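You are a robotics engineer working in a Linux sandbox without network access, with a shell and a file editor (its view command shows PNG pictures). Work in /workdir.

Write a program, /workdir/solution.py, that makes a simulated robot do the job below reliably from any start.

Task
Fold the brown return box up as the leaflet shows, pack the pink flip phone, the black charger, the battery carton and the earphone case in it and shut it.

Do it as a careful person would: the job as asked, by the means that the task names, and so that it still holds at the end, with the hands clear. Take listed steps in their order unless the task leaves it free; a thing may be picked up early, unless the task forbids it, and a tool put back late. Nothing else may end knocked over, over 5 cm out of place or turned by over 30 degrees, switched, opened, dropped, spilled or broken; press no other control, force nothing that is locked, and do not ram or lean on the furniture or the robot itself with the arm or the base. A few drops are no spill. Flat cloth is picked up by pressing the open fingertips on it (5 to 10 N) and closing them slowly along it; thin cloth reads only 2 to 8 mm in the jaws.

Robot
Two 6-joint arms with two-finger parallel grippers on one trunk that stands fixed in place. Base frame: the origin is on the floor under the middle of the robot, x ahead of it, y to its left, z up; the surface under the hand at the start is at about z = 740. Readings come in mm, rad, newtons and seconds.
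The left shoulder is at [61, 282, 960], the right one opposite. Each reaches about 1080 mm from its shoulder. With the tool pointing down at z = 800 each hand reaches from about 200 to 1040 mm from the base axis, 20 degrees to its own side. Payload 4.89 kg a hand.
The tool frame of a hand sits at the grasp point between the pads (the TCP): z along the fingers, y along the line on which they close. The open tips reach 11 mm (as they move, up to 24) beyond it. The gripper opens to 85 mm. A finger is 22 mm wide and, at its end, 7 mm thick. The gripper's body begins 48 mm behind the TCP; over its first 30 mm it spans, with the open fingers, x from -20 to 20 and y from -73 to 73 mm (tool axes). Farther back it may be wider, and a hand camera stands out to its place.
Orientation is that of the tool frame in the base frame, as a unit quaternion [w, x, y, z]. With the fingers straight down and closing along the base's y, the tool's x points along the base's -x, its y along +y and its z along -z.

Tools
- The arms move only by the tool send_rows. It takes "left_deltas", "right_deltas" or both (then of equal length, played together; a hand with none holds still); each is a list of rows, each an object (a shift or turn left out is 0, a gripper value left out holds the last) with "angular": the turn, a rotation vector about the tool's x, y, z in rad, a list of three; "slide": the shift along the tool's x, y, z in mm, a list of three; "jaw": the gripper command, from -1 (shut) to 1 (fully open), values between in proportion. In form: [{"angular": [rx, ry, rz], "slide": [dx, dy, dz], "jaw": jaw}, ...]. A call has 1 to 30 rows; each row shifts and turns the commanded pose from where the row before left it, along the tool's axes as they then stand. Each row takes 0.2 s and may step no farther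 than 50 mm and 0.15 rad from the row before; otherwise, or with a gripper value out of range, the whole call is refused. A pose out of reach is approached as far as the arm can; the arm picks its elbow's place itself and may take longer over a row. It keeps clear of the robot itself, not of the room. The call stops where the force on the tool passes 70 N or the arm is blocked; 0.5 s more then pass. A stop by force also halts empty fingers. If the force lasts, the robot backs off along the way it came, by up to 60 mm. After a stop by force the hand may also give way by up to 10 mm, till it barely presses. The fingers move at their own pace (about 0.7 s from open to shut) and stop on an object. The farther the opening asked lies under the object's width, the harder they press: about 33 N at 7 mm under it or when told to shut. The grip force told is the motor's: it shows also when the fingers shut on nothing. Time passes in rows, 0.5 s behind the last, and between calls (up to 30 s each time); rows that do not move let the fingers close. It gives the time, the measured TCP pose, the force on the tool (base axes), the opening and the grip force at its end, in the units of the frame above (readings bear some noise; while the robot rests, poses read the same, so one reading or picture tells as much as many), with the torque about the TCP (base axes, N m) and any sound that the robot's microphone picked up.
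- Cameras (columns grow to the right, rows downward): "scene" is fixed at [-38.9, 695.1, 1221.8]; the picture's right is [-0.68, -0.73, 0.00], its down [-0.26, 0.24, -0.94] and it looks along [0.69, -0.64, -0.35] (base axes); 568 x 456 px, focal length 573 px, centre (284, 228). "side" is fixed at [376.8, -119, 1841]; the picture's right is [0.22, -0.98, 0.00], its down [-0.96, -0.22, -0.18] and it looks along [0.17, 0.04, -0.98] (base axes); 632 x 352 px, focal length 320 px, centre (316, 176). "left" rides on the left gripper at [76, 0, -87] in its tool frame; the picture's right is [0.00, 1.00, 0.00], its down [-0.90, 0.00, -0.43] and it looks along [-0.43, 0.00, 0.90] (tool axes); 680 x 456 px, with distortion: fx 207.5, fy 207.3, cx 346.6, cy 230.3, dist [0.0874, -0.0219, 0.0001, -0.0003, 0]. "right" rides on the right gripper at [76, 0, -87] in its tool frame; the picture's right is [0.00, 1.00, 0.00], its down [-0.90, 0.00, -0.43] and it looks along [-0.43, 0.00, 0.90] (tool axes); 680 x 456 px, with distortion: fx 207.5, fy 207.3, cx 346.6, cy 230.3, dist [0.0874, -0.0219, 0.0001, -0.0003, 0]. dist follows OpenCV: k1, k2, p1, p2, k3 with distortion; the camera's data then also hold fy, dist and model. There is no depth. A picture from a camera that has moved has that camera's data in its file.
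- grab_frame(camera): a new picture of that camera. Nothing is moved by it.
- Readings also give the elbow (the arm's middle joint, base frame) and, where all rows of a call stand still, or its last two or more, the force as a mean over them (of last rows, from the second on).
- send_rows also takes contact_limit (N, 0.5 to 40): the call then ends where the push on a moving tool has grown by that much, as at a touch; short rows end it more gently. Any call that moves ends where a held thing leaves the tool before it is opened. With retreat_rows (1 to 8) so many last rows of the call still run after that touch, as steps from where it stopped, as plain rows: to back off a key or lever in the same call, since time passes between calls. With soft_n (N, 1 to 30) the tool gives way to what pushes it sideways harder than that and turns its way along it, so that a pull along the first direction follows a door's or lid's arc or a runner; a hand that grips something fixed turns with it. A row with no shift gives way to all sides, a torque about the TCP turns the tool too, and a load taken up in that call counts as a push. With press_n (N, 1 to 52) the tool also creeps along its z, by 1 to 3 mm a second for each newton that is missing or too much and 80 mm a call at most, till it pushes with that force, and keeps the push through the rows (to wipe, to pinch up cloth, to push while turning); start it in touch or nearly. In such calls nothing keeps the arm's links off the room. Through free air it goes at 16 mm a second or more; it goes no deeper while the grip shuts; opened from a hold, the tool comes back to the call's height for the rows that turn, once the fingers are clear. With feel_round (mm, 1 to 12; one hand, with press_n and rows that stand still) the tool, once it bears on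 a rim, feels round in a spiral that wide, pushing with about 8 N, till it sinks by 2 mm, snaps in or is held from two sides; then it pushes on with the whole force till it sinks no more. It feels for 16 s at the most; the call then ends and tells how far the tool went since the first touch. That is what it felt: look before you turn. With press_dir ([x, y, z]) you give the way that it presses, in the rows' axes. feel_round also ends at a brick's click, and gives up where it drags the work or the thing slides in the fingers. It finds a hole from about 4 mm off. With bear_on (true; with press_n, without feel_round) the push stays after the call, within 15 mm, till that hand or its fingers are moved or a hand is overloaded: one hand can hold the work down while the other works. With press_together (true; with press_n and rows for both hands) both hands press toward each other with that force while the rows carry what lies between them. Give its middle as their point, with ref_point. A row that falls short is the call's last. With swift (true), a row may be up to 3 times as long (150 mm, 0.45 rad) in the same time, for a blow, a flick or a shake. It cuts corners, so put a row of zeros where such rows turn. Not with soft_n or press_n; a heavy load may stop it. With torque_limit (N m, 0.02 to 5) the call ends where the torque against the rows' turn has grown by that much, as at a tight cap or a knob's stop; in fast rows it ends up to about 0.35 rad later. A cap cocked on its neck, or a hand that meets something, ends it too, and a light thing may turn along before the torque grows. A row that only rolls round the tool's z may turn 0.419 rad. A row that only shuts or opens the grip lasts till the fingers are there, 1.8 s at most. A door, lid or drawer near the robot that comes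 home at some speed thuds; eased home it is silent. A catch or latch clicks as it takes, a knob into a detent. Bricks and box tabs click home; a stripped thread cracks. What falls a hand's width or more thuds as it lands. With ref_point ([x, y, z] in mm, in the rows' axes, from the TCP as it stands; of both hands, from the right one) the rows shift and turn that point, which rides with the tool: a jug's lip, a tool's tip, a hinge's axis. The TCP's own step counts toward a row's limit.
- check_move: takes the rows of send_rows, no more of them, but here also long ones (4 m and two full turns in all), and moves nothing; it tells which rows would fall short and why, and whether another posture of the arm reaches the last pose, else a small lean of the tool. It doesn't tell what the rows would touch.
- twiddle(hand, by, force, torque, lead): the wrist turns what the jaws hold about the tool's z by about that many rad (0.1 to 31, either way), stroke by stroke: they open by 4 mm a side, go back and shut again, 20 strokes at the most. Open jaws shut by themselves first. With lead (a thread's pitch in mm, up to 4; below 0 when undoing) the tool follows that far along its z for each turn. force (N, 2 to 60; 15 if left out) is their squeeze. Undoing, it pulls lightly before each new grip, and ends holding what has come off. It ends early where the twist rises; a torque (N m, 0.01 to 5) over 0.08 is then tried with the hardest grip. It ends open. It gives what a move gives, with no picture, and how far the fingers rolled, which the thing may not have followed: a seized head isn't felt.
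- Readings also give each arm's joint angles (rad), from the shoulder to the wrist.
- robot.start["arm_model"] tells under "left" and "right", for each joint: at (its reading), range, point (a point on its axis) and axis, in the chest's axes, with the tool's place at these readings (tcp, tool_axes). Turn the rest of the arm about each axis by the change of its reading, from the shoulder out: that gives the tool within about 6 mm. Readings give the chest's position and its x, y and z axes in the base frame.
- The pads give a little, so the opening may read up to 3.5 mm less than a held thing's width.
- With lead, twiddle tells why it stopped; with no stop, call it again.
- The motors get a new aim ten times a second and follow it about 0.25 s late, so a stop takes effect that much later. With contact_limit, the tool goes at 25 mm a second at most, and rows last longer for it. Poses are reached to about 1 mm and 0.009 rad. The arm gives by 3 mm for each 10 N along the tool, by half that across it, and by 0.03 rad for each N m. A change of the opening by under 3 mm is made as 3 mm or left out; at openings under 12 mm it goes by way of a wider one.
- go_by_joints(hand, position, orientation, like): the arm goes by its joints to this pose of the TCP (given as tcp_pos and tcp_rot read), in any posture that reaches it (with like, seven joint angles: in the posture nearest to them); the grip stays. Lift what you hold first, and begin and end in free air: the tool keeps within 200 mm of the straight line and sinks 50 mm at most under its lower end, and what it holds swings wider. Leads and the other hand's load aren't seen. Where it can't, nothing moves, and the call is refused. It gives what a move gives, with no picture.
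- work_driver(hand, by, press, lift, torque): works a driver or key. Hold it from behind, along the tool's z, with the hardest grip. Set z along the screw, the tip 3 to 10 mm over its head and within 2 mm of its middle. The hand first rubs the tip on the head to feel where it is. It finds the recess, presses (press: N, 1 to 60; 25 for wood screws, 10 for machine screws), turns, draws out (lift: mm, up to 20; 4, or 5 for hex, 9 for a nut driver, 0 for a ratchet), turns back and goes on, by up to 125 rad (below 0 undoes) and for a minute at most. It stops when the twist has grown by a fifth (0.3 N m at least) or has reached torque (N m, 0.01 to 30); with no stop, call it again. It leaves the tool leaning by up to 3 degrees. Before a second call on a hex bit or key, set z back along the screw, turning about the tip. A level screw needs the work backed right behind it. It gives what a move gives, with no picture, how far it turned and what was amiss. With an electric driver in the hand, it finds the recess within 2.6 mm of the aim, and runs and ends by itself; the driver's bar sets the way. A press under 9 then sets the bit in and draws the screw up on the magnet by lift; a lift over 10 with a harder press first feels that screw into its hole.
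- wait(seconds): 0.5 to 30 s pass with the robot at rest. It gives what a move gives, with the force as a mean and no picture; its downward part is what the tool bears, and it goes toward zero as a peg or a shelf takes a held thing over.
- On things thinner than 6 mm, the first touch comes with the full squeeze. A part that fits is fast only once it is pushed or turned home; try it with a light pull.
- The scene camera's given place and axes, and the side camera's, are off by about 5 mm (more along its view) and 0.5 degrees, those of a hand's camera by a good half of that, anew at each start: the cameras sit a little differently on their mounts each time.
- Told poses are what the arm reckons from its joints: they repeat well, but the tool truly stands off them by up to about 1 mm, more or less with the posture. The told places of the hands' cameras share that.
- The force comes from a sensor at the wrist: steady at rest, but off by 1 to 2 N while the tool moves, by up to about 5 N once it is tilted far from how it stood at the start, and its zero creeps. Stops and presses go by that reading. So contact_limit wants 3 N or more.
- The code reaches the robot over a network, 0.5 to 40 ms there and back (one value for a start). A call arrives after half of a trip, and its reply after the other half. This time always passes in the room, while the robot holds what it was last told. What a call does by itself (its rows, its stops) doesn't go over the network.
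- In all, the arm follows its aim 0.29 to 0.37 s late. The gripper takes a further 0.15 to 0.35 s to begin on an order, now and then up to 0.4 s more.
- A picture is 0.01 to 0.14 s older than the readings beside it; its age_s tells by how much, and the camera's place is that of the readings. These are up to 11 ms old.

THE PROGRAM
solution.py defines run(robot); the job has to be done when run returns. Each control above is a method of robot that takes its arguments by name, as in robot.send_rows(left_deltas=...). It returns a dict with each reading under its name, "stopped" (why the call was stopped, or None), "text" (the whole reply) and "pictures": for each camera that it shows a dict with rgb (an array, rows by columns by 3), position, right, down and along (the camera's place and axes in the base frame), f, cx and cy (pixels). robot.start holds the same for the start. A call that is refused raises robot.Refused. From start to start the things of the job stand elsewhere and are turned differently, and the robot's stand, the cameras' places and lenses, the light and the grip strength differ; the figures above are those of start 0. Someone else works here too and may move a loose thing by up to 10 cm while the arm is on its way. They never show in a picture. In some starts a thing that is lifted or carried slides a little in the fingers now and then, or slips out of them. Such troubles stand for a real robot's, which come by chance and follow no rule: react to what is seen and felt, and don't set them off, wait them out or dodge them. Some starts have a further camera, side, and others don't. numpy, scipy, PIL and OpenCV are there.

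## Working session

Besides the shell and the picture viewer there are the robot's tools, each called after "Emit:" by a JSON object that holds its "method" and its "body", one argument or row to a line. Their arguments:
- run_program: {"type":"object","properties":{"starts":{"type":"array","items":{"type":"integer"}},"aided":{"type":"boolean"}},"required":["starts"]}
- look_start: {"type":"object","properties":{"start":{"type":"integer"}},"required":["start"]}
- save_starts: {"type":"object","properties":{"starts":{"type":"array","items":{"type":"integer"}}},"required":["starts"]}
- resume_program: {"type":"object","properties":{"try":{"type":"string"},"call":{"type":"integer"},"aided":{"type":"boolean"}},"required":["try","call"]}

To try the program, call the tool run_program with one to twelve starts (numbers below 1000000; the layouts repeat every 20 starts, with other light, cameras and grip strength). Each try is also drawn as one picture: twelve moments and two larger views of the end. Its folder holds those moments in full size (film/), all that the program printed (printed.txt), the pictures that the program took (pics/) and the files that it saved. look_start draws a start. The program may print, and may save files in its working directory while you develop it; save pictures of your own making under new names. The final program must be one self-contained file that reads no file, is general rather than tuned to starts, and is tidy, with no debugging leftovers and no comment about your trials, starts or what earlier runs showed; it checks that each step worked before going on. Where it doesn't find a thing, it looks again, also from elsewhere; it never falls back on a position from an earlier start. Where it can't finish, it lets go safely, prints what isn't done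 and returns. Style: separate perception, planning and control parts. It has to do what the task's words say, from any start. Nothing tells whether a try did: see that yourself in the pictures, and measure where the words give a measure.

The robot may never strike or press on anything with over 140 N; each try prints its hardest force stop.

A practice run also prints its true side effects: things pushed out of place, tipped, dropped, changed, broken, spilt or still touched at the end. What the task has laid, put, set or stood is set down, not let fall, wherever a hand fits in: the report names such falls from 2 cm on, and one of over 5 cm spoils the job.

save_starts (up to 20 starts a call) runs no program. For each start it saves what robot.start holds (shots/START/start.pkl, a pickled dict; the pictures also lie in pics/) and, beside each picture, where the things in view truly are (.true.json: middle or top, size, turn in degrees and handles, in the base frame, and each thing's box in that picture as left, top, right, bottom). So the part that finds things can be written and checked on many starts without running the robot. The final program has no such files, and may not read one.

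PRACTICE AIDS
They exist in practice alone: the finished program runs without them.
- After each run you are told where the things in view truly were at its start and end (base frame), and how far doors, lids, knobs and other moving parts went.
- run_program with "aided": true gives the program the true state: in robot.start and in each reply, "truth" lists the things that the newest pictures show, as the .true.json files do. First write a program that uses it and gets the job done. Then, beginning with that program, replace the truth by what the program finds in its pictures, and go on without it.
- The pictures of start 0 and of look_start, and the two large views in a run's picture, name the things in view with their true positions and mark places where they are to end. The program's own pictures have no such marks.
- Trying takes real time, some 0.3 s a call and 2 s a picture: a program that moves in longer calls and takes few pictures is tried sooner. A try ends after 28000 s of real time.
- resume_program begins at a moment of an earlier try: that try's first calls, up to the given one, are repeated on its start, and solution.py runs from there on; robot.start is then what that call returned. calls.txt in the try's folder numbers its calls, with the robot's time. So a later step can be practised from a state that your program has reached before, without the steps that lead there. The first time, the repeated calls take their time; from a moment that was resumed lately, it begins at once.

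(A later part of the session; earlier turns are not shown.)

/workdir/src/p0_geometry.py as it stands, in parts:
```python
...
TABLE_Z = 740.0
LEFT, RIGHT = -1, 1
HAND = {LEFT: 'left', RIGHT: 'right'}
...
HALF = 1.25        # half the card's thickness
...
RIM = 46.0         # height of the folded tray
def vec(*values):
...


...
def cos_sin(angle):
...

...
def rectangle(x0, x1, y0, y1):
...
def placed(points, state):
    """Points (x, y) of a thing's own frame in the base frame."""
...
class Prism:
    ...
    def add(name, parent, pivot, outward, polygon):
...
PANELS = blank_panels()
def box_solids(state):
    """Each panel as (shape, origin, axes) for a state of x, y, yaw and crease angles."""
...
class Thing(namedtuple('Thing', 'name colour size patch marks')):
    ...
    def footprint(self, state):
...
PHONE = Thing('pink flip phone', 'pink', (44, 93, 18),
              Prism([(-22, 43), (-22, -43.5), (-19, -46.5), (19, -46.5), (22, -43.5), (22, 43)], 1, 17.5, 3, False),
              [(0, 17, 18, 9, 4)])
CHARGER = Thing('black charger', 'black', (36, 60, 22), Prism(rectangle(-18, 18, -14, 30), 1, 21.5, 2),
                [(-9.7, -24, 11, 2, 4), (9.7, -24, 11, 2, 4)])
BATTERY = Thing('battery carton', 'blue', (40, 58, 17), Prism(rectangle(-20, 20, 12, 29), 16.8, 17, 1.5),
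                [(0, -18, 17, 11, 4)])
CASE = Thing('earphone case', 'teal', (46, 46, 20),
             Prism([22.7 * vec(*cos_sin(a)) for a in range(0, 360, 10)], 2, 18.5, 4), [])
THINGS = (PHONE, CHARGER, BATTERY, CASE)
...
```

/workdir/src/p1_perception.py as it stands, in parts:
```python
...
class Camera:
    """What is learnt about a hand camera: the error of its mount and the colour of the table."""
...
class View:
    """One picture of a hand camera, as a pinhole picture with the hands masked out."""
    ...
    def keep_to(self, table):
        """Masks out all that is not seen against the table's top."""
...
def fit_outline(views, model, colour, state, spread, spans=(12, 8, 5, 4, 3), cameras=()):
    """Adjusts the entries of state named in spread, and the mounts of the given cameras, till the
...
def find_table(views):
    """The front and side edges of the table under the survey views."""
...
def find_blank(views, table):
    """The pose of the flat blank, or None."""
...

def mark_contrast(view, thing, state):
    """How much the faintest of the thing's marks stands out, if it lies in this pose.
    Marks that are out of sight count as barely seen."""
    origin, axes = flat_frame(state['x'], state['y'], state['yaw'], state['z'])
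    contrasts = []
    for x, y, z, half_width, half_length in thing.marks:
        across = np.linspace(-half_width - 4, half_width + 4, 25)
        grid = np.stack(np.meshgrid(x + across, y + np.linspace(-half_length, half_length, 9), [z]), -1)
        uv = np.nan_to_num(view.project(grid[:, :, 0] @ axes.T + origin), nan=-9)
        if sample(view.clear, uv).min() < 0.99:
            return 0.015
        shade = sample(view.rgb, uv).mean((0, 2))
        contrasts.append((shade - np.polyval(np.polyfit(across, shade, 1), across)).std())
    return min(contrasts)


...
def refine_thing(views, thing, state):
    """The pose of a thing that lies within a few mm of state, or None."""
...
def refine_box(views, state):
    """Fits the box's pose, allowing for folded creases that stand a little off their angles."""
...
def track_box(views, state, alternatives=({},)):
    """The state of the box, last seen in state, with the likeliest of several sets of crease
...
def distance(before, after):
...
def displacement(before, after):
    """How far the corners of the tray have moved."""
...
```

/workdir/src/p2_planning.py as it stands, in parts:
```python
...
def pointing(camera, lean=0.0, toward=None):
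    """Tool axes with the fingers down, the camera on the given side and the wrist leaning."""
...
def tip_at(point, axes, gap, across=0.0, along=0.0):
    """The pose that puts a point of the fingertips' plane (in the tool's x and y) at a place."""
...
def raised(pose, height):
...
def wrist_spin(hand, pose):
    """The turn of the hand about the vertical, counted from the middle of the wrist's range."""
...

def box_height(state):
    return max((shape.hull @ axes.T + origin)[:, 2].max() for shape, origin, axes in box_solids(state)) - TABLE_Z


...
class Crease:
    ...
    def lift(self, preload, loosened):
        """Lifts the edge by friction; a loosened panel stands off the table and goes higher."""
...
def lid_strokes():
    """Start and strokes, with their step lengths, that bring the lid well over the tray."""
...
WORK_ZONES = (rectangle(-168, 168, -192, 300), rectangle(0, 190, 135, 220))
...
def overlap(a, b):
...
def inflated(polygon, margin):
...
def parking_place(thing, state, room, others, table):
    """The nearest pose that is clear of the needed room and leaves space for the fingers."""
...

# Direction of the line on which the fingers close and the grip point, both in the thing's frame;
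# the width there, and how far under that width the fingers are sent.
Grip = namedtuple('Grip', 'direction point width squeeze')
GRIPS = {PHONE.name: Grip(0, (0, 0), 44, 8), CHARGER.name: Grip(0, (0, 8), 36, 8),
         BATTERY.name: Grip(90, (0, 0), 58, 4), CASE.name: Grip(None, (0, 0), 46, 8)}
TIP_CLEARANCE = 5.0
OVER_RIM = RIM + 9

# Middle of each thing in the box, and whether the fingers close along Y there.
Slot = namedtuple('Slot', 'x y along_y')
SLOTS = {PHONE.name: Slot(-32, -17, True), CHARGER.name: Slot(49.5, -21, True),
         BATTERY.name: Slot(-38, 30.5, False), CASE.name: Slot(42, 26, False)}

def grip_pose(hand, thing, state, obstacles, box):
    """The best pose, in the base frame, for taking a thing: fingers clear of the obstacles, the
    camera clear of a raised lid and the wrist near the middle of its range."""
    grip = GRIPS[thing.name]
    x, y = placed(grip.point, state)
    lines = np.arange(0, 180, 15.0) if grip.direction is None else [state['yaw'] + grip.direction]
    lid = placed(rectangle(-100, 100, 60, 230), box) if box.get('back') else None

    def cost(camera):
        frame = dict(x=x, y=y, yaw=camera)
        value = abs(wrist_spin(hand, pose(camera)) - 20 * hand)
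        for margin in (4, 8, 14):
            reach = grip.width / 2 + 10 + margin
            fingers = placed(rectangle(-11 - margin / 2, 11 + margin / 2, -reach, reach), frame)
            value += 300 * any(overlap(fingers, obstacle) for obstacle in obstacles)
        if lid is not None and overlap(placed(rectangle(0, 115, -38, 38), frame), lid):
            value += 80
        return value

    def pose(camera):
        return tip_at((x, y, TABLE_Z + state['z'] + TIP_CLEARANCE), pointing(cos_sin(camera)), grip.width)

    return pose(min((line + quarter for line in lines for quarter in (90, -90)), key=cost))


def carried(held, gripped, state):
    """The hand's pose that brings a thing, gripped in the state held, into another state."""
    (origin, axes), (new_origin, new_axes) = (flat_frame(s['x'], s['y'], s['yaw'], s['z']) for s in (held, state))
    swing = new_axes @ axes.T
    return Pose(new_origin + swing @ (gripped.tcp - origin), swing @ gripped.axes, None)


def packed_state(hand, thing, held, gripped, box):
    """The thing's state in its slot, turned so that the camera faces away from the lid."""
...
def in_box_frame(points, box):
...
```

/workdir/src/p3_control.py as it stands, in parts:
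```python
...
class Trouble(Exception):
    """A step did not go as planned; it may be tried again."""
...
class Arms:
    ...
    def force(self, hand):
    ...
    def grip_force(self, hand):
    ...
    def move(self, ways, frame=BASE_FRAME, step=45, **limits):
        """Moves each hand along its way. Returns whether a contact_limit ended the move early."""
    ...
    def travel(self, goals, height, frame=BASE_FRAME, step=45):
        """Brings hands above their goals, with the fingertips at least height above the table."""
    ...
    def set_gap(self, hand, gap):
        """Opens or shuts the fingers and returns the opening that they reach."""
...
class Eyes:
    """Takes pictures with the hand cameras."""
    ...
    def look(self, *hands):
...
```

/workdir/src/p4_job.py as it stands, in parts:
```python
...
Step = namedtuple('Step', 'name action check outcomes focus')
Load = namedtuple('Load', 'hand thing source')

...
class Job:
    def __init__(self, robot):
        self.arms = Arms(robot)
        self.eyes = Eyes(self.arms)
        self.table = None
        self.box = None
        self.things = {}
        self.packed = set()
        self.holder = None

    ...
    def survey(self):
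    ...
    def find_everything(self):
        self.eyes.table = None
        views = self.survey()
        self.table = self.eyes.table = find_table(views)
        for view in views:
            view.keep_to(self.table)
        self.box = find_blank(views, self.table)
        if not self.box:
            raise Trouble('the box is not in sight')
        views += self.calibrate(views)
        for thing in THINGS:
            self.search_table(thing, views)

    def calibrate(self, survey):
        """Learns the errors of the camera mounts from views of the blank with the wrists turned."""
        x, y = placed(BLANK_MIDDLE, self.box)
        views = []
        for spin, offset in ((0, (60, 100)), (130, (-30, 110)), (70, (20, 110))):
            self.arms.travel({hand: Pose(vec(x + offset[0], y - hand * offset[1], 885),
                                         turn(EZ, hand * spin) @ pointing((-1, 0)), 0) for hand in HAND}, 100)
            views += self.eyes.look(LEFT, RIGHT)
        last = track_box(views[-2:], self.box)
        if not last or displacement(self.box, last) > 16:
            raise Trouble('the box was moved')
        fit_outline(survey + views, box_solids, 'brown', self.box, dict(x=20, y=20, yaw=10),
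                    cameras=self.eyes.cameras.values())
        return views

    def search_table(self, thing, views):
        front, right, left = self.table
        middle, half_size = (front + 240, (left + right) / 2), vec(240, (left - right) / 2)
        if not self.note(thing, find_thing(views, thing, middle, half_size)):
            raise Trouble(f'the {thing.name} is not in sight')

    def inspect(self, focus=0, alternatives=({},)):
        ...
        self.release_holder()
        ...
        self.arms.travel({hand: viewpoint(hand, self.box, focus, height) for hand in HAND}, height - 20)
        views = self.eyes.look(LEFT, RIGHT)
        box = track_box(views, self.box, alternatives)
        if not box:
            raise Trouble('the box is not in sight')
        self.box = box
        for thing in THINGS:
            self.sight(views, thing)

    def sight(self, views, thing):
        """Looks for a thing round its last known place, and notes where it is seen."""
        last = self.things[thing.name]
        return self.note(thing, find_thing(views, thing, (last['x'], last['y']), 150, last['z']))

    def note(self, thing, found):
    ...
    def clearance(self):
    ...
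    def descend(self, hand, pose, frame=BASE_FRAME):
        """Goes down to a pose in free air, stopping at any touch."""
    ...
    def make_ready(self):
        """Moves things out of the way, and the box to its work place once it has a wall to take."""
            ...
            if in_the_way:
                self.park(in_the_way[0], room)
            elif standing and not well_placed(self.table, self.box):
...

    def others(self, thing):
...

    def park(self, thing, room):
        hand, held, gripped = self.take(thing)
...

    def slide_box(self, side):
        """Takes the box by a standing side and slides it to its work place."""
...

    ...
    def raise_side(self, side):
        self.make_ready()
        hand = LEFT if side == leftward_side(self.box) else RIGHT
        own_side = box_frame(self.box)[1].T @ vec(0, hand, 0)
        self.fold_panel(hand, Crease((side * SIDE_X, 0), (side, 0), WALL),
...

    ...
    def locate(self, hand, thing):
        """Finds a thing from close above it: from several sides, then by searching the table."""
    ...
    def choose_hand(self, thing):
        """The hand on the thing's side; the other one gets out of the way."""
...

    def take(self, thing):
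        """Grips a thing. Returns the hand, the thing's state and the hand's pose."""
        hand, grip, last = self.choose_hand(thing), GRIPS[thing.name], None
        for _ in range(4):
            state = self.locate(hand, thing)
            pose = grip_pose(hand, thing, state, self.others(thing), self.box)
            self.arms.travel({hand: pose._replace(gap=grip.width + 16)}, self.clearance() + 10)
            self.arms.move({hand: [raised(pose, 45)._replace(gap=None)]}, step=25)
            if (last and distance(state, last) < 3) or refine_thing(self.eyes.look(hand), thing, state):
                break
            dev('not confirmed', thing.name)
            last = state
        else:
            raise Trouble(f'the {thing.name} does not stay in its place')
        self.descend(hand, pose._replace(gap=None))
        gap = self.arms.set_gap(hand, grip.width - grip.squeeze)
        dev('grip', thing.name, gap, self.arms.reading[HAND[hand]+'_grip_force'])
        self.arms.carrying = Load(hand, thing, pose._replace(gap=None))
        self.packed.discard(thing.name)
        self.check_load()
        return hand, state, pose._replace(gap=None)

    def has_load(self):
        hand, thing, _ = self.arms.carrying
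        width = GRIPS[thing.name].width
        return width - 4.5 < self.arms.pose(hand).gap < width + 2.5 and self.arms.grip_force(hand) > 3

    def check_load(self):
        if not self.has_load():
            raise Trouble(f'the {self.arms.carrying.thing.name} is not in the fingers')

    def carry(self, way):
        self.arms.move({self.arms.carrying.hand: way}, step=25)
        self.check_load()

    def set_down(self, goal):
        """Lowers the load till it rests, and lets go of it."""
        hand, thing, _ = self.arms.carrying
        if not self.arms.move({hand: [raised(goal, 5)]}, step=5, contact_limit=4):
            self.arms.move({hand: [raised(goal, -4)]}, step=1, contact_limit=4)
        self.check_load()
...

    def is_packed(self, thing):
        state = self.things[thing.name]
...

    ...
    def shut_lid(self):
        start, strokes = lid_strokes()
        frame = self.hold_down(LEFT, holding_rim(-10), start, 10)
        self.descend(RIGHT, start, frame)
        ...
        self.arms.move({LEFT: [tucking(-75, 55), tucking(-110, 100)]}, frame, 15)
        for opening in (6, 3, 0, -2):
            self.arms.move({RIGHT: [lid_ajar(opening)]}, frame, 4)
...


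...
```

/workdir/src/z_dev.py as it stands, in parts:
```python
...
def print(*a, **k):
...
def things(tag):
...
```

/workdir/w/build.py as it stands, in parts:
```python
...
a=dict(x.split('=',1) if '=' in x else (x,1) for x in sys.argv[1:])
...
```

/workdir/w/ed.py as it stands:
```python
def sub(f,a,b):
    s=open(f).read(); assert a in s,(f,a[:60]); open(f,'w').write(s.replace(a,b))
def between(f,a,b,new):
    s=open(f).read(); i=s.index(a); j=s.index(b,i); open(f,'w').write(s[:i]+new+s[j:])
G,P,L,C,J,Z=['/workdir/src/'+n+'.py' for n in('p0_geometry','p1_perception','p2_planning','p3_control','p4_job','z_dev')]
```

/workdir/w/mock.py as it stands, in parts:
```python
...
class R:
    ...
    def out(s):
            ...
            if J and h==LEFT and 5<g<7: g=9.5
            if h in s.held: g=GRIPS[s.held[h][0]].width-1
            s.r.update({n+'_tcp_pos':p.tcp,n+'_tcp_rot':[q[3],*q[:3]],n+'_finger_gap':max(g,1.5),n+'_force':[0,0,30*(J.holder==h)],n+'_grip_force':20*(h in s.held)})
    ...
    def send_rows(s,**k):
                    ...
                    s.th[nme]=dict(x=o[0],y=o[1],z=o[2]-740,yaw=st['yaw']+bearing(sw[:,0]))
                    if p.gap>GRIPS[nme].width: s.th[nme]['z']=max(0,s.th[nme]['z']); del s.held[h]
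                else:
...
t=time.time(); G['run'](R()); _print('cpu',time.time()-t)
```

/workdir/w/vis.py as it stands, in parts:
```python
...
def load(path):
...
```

View /workdir/w/a.png

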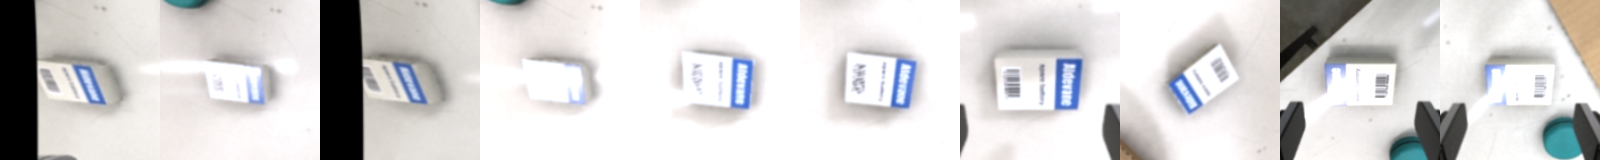

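```bash
cd /workdir && cat > /tmp/e.py <<'EOF'
exec(open('/workdir/w/ed.py').read())
between(J,"        last = track_box(views[-2:], self.box)","    def search_table",'''        if not calibrate_cameras(survey + views, self.box, self.eyes.cameras.values()):
            raise Trouble('the views of the box do not agree')
        return views

''')
sub(J,'''        self.eyes.table = None
        views = self.survey()''','''        self.eyes = Eyes(self.arms)
        views = self.survey()''')
sub(P,'''def mark_contrast(''','''def calibrate_cameras(views, state, cameras):
    """Fits the camera mounts and the blank's pose to pairs of views. Tells whether all the pairs
    then show the blank in that pose."""
    fit_outline(views, box_solids, 'brown', state, dict(x=20, y=20, yaw=10), (16, 12, 8, 5, 4, 3), cameras)
    for pair in zip(views[::2], views[1::2]):
        seen = dict(state)
        fit = refine_box(pair, seen)
        dev('   pair', round(displacement(state, seen), 1))
        if fit.support < 0.5 or displacement(state, seen) > 5:
            return False
    return True


def mark_contrast(''')
# inspect: look again from elsewhere, keep things that have not moved
between(J,"        views = self.eyes.look(LEFT, RIGHT)\n        box = track_box(views, self.box, alternatives)","    def sight(self",'''        views = self.eyes.look(LEFT, RIGHT)
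        box = track_box(views, self.box, alternatives)
        if not box:
            views = self.survey()
            box = track_box(views, self.box, alternatives)
        if not box:
            raise Trouble('the box is not in sight')
        self.box = box
        for thing in THINGS:
            if thing.name in self.packed or not self.note(thing, refine_thing(views, thing, self.things[thing.name])):
                self.sight(views, thing)

''')
# grips
between(L,"# Direction of the line on which","TIP_CLEARANCE",'''# Direction of the line on which the fingers close and the grip point, both in the thing's frame;
# the width there, and how far under that width the fingers are sent. A thing is packed by the
# first of its grips; the others serve to get it out of a tight spot.
Grip = namedtuple('Grip', 'direction point width squeeze')
GRIPS = {PHONE.name: [Grip(0, (0, y), 44, 8) for y in (0, 22, -22)],
         CHARGER.name: [Grip(0, (0, y), 36, 8) for y in (8, 22, -6)],
         BATTERY.name: [Grip(90, (0, 0), 58, 4)] + [Grip(0, (0, y), 40, 4) for y in (0, 15, -15)],
         CASE.name: [Grip(None, (0, 0), 46, 8)]}
''')
between(L,"def grip_pose(","def carried(",'''def wall_footprints(box):
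    """The ground plans of the panels that stand off the table, the lid apart."""
    plans = []
    for name, (shape, origin, axes) in zip(PANELS, box_solids(box)):
        points = shape.hull @ axes.T + origin
        if points[:, 2].max() > TABLE_Z + 12:
            plans.append(inflated(cv2.convexHull(np.float32(points[:, :2]))[:, 0], 0.5))
    return plans


def choose_grip(hand, thing, state, obstacles, box):
    """The best grip and its pose in the base frame: fingers clear of the obstacles, the camera
    clear of a raised lid and the wrist near the middle of its range."""
    obstacles = obstacles + wall_footprints(box)
    lid = placed(rectangle(-100, 100, 60, 230), box) if box.get('back') else None
    choices = []
    for rank, grip in enumerate(GRIPS[thing.name]):
        x, y = placed(grip.point, state)
        lines = np.arange(0, 180, 15.0) if grip.direction is None else [state['yaw'] + grip.direction]
        for camera in (line + quarter for line in lines for quarter in (90, -90)):
            pose = tip_at((x, y, TABLE_Z + state['z'] + TIP_CLEARANCE), pointing(cos_sin(camera)), grip.width)
            frame = dict(x=x, y=y, yaw=camera)
            cost = 500 * (rank > 0) + 20 * rank + abs(wrist_spin(hand, pose) - 20 * hand)
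            cost += 80 * (lid is not None and overlap(placed(rectangle(0, 115, -38, 38), frame), lid))
            for margin, penalty in ((1, 3000), (6, 600), (12, 200)):
                reach = grip.width / 2 + 10 + margin
                fingers = placed(rectangle(-11 - margin / 2, 11 + margin / 2, -reach, reach), frame)
                cost += penalty * any(overlap(fingers, obstacle) for obstacle in obstacles)
            choices.append((cost, grip, pose))
    return min(choices, key=lambda choice: choice[0])[1:]


''')
sub(L,"that stand off the table, the lid apart.","that stand off the table.")
sub(J,"Load = namedtuple('Load', 'hand thing source')","Load = namedtuple('Load', 'hand thing grip state source')")
between(J,"    def park(self, thing, room):","    def slide_box",'''    def park(self, room):
        """Sets the thing in the hand down outside the room."""
        _, thing, _, held, gripped = self.arms.carrying
        place = parking_place(thing, dict(held, z=0.0), room, self.others(thing), self.table)
        if not place:
            raise Trouble(f'there is no place for the {thing.name}')
        goal = carried(held, gripped, place)
        swept = inflated(np.vstack([thing.footprint(held), thing.footprint(place)]), 5)
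        height = max([15] + [32 for other in self.others(thing) if overlap(swept, other)]
                     + [top + 10 for plan, top in standing_panels(self.box) if overlap(swept, plan)])
        self.carry([raised(gripped, height), raised(goal, height)])
        self.set_down(goal)
        self.things[thing.name] = place

''')
sub(L,'''def wall_footprints(box):
    """The ground plans of the panels that stand off the table."""
    plans = []
    for name, (shape, origin, axes) in zip(PANELS, box_solids(box)):
        points = shape.hull @ axes.T + origin
        if points[:, 2].max() > TABLE_Z + 12:
            plans.append(inflated(cv2.convexHull(np.float32(points[:, :2]))[:, 0], 0.5))
    return plans
''','''def standing_panels(box):
    """Ground plan and height of each panel that stands off the table."""
    for shape, origin, axes in box_solids(box):
        points = shape.hull @ axes.T + origin
        top = points[:, 2].max() - TABLE_Z
        if top > 5:
            yield cv2.convexHull(np.float32(points[:, :2]))[:, 0], top
''')
sub(L,"obstacles + wall_footprints(box)","obstacles + [plan for plan, _ in standing_panels(box)]")
sub(L,'''def box_height(state):
    return max((shape.hull @ axes.T + origin)[:, 2].max() for shape, origin, axes in box_solids(state)) - TABLE_Z
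''','''def box_height(box):
    return max((top for _, top in standing_panels(box)), default=2 * HALF)
''')
s=open(L).read(); i=s.index("def standing_panels"); j=s.index("def choose_grip"); blk=s[i:j]; s=s[:i]+s[j:]; s=s.replace("def box_height(box):",blk+"def box_height(box):"); open(L,'w').write(s)
sub(J,"                self.park(in_the_way[0], room)","                self.take(in_the_way[0])\n                self.park(room)")
between(J,"    def take(self, thing):","    def is_packed",'''    def take(self, thing):
        """Grips a thing, after a last look at it from between the fingers."""
        hand, last = self.choose_hand(thing), None
        for _ in range(4):
            state = self.locate(hand, thing)
            grip, pose = choose_grip(hand, thing, state, self.others(thing), self.box)
            self.arms.travel({hand: pose._replace(gap=grip.width + (10 if state['z'] else 16))}, self.clearance() + 10)
            pose = pose._replace(gap=None)
            self.arms.move({hand: [raised(pose, 45)]}, step=25)
            if (last and distance(state, last) < 3) or refine_thing(self.eyes.look(hand), thing, state):
                break
            dev('not confirmed', thing.name)
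            last = state
        else:
            raise Trouble(f'the {thing.name} does not stay in its place')
        self.descend(hand, pose)
        self.arms.set_gap(hand, grip.width - grip.squeeze)
        dev('grip', thing.name, grip, self.arms.pose(hand).gap, self.arms.grip_force(hand))
        self.arms.carrying = Load(hand, thing, grip, state, pose)
        self.packed.discard(thing.name)
        self.check_load()
        return self.arms.carrying

    def check_load(self):
        hand, thing, grip, _, _ = self.arms.carrying
        if not (grip.width - 4.5 < self.arms.pose(hand).gap < grip.width + 2.5 and self.arms.grip_force(hand) > 3):
            raise Trouble(f'the {thing.name} is not in the fingers')

    def carry(self, way):
        self.arms.move({self.arms.carrying.hand: way}, step=25)
        self.check_load()

    def set_down(self, goal):
        """Lowers the load till it rests, and lets go of it."""
        hand, thing, grip, _, _ = self.arms.carrying
        if not self.arms.move({hand: [raised(goal, 5)]}, step=5, contact_limit=4):
            self.arms.move({hand: [raised(goal, -4)]}, step=1, contact_limit=4)
        self.check_load()
        dev('down', thing.name, round(self.arms.pose(hand).tcp[2] - goal.tcp[2], 1), self.arms.force(hand))
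        if self.arms.pose(hand).tcp[2] > goal.tcp[2] + 14:
            raise Trouble(f'something lies under the {thing.name}')
        self.arms.set_gap(hand, grip.width + 8)
        self.arms.carrying = None
        self.lift(hand, 70)

    def put_back(self):
        """Returns what is still in the fingers to where it was taken from."""
        hand, source = self.arms.carrying.hand, self.arms.carrying.source
        with suppress(Trouble):
            self.check_load()
            if np.linalg.norm(self.arms.aim[hand].tcp - source.tcp) > 5:
                self.arms.travel({hand: source}, RIM + 20, step=25)
            self.set_down(source)
        self.arms.carrying = None

    def pack(self, thing):
        if thing.name in self.packed:
            self.locate(self.choose_hand(thing), thing)
            if self.is_packed(thing):
                return
        if self.take(thing).grip != GRIPS[thing.name][0]:
            self.park([placed(zone, self.box) for zone in WORK_ZONES])
            self.take(thing)
        hand, _, _, held, gripped = self.arms.carrying
        goal = carried(held, gripped, packed_state(hand, thing, held, gripped, self.box))
        x, _ = in_box_frame((held['x'], held['y']), self.box)
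        beside = goal._replace(tcp=vec(*placed((x, SLOTS[thing.name].y), self.box), goal.tcp[2]))
        low = 32 if abs(x) > 150 else OVER_RIM
        self.carry([raised(gripped, low), raised(beside, low), raised(beside, OVER_RIM), raised(goal, OVER_RIM)])
        self.box = track_box(self.eyes.look(hand), self.box) or self.box
        state = packed_state(hand, thing, held, gripped, self.box)
        goal = carried(held, gripped, state)
        self.carry([raised(goal, OVER_RIM)])
        self.set_down(goal)
        self.things[thing.name] = dict(state, seen=False)
        self.packed.add(thing.name)

''')
sub(J,"for opening in (6, 3, 0, -2):","for opening in (6, 3, 1, -0.5):")
sub(J,"        start, strokes = lid_strokes()\n","        self.make_ready()\n        start, strokes = lid_strokes()\n")
sub('/workdir/w/mock.py',"GRIPS[s.held[h][0]].width","GRIPS[s.held[h][0]][0].width")
sub('/workdir/w/mock.py',"GRIPS[nme].width","GRIPS[nme][0].width")
EOF
python3 /tmp/e.py; python3 w/build.py && python3 w/mock.py 14 | tail -3; grep '!!' /tmp/mock/log.txt | grep -v 'no hold'
cat > w/evc.py <<'EOF'
exec(open('/workdir/w/dev.py').read())
LOGS=[]
def dev(*a): LOGS.append(a)
for run in sorted(os.path.basename(d) for a in sys.argv[1:] for d in glob.glob('/workdir/runs/'+a)):
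    cams={h:Camera() for h in HAND}; vs=[]
    for n in (2,3,5,6,8,9,11,12,14,15):
        d=pickle.load(open(f'/workdir/runs/{run}/v{n:04d}.pkl','rb')); p=d['pic']; p['rgb']=cv2.imdecode(p['rgb'],1); vs.append(View(p,cams[d['hand']],d['hands']))
    tb=find_table(vs[:4])
    for v in vs: v.keep_to(tb)
    st=find_blank(vs[:4],tb); LOGS.clear(); ok=calibrate_cameras(vs,st,cams.values()); t=d['truth'].get('brown return box')
    print(run[9:],ok,'sup',[a[1] for a in LOGS if 'fit' in a[0]],'disp',[float(a[1]) for a in LOGS if 'pair' in a[0]],t and vec(st['x']-t['centre'][0],st['y']-t['centre'][1]))
EOF
python3 w/evc.py '034_*' '033_start1*'
```

```text
The box is folded, packed and shut.
473 calls 666 s
cpu 11.334455013275146
[473 666s] !! The box is folded, packed and shut.
1 True sup [0.99, 1.0, 0.99, 0.99, 1.0] disp [0.1, 0.4, 0.2, 0.1, 0.3] [ 0.4 -0. ]
10 True sup [0.99, 1.0, 1.0, 0.95, 0.99] disp [1.0, 0.4, 0.3, 0.2, 0.3] [-1.2 -0. ]
14 True sup [0.99, 0.97, 0.97, 0.97, 0.98] disp [0.5, 0.1, 0.1, 0.0, 0.2] [0.6 0.7]
16 True sup [0.99, 0.99, 0.99, 0.99, 0.99] disp [0.4, 0.1, 0.4, 0.2, 0.1] [0.2 1.2]
18 True sup [0.99, 1.0, 1.0, 0.99, 1.0] disp [0.5, 0.7, 0.2, 0.1, 0.1] [-1.3  0. ]
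56 True sup [0.99, 1.0, 0.99, 0.98, 0.99] disp [0.3, 0.2, 0.1, 0.2, 0.2] [-0.6  0.4]
62 True sup [0.99, 1.0, 0.99, 1.0, 1.0] disp [0.3, 0.1, 0.9, 0.3, 0.0] [ 0.1 -0.4]
63 True sup [0.99, 1.0, 1.0, 0.98, 1.0] disp [0.2, 0.3, 0.2, 0.1, 0.1] [-0.3 -0.1]
64 True sup [1.0, 1.0, 1.0, 0.99, 1.0] disp [0.6, 1.3, 0.1, 0.1, 0.2] [-0.6 -0.3]
65 True sup [1.0, 1.0, 1.0, 1.0, 0.99] disp [0.2, 0.4, 0.3, 0.1, 0.1] [-0.4 -0.6]
68 True sup [0.99, 1.0, 1.0, 1.0, 1.0] disp [0.2, 0.7, 0.2, 0.1, 0.2] [-0.4 -0.3]
70 True sup [0.99, 1.0, 0.99, 0.96, 0.99] disp [0.5, 0.2, 0.6, 0.2, 0.1] [-0.4 -0.6]
78 True sup [0.99, 1.0, 0.99, 1.0, 1.0] disp [0.3, 0.2, 0.3, 0.1, 0.2] [0.4 0.4]
```

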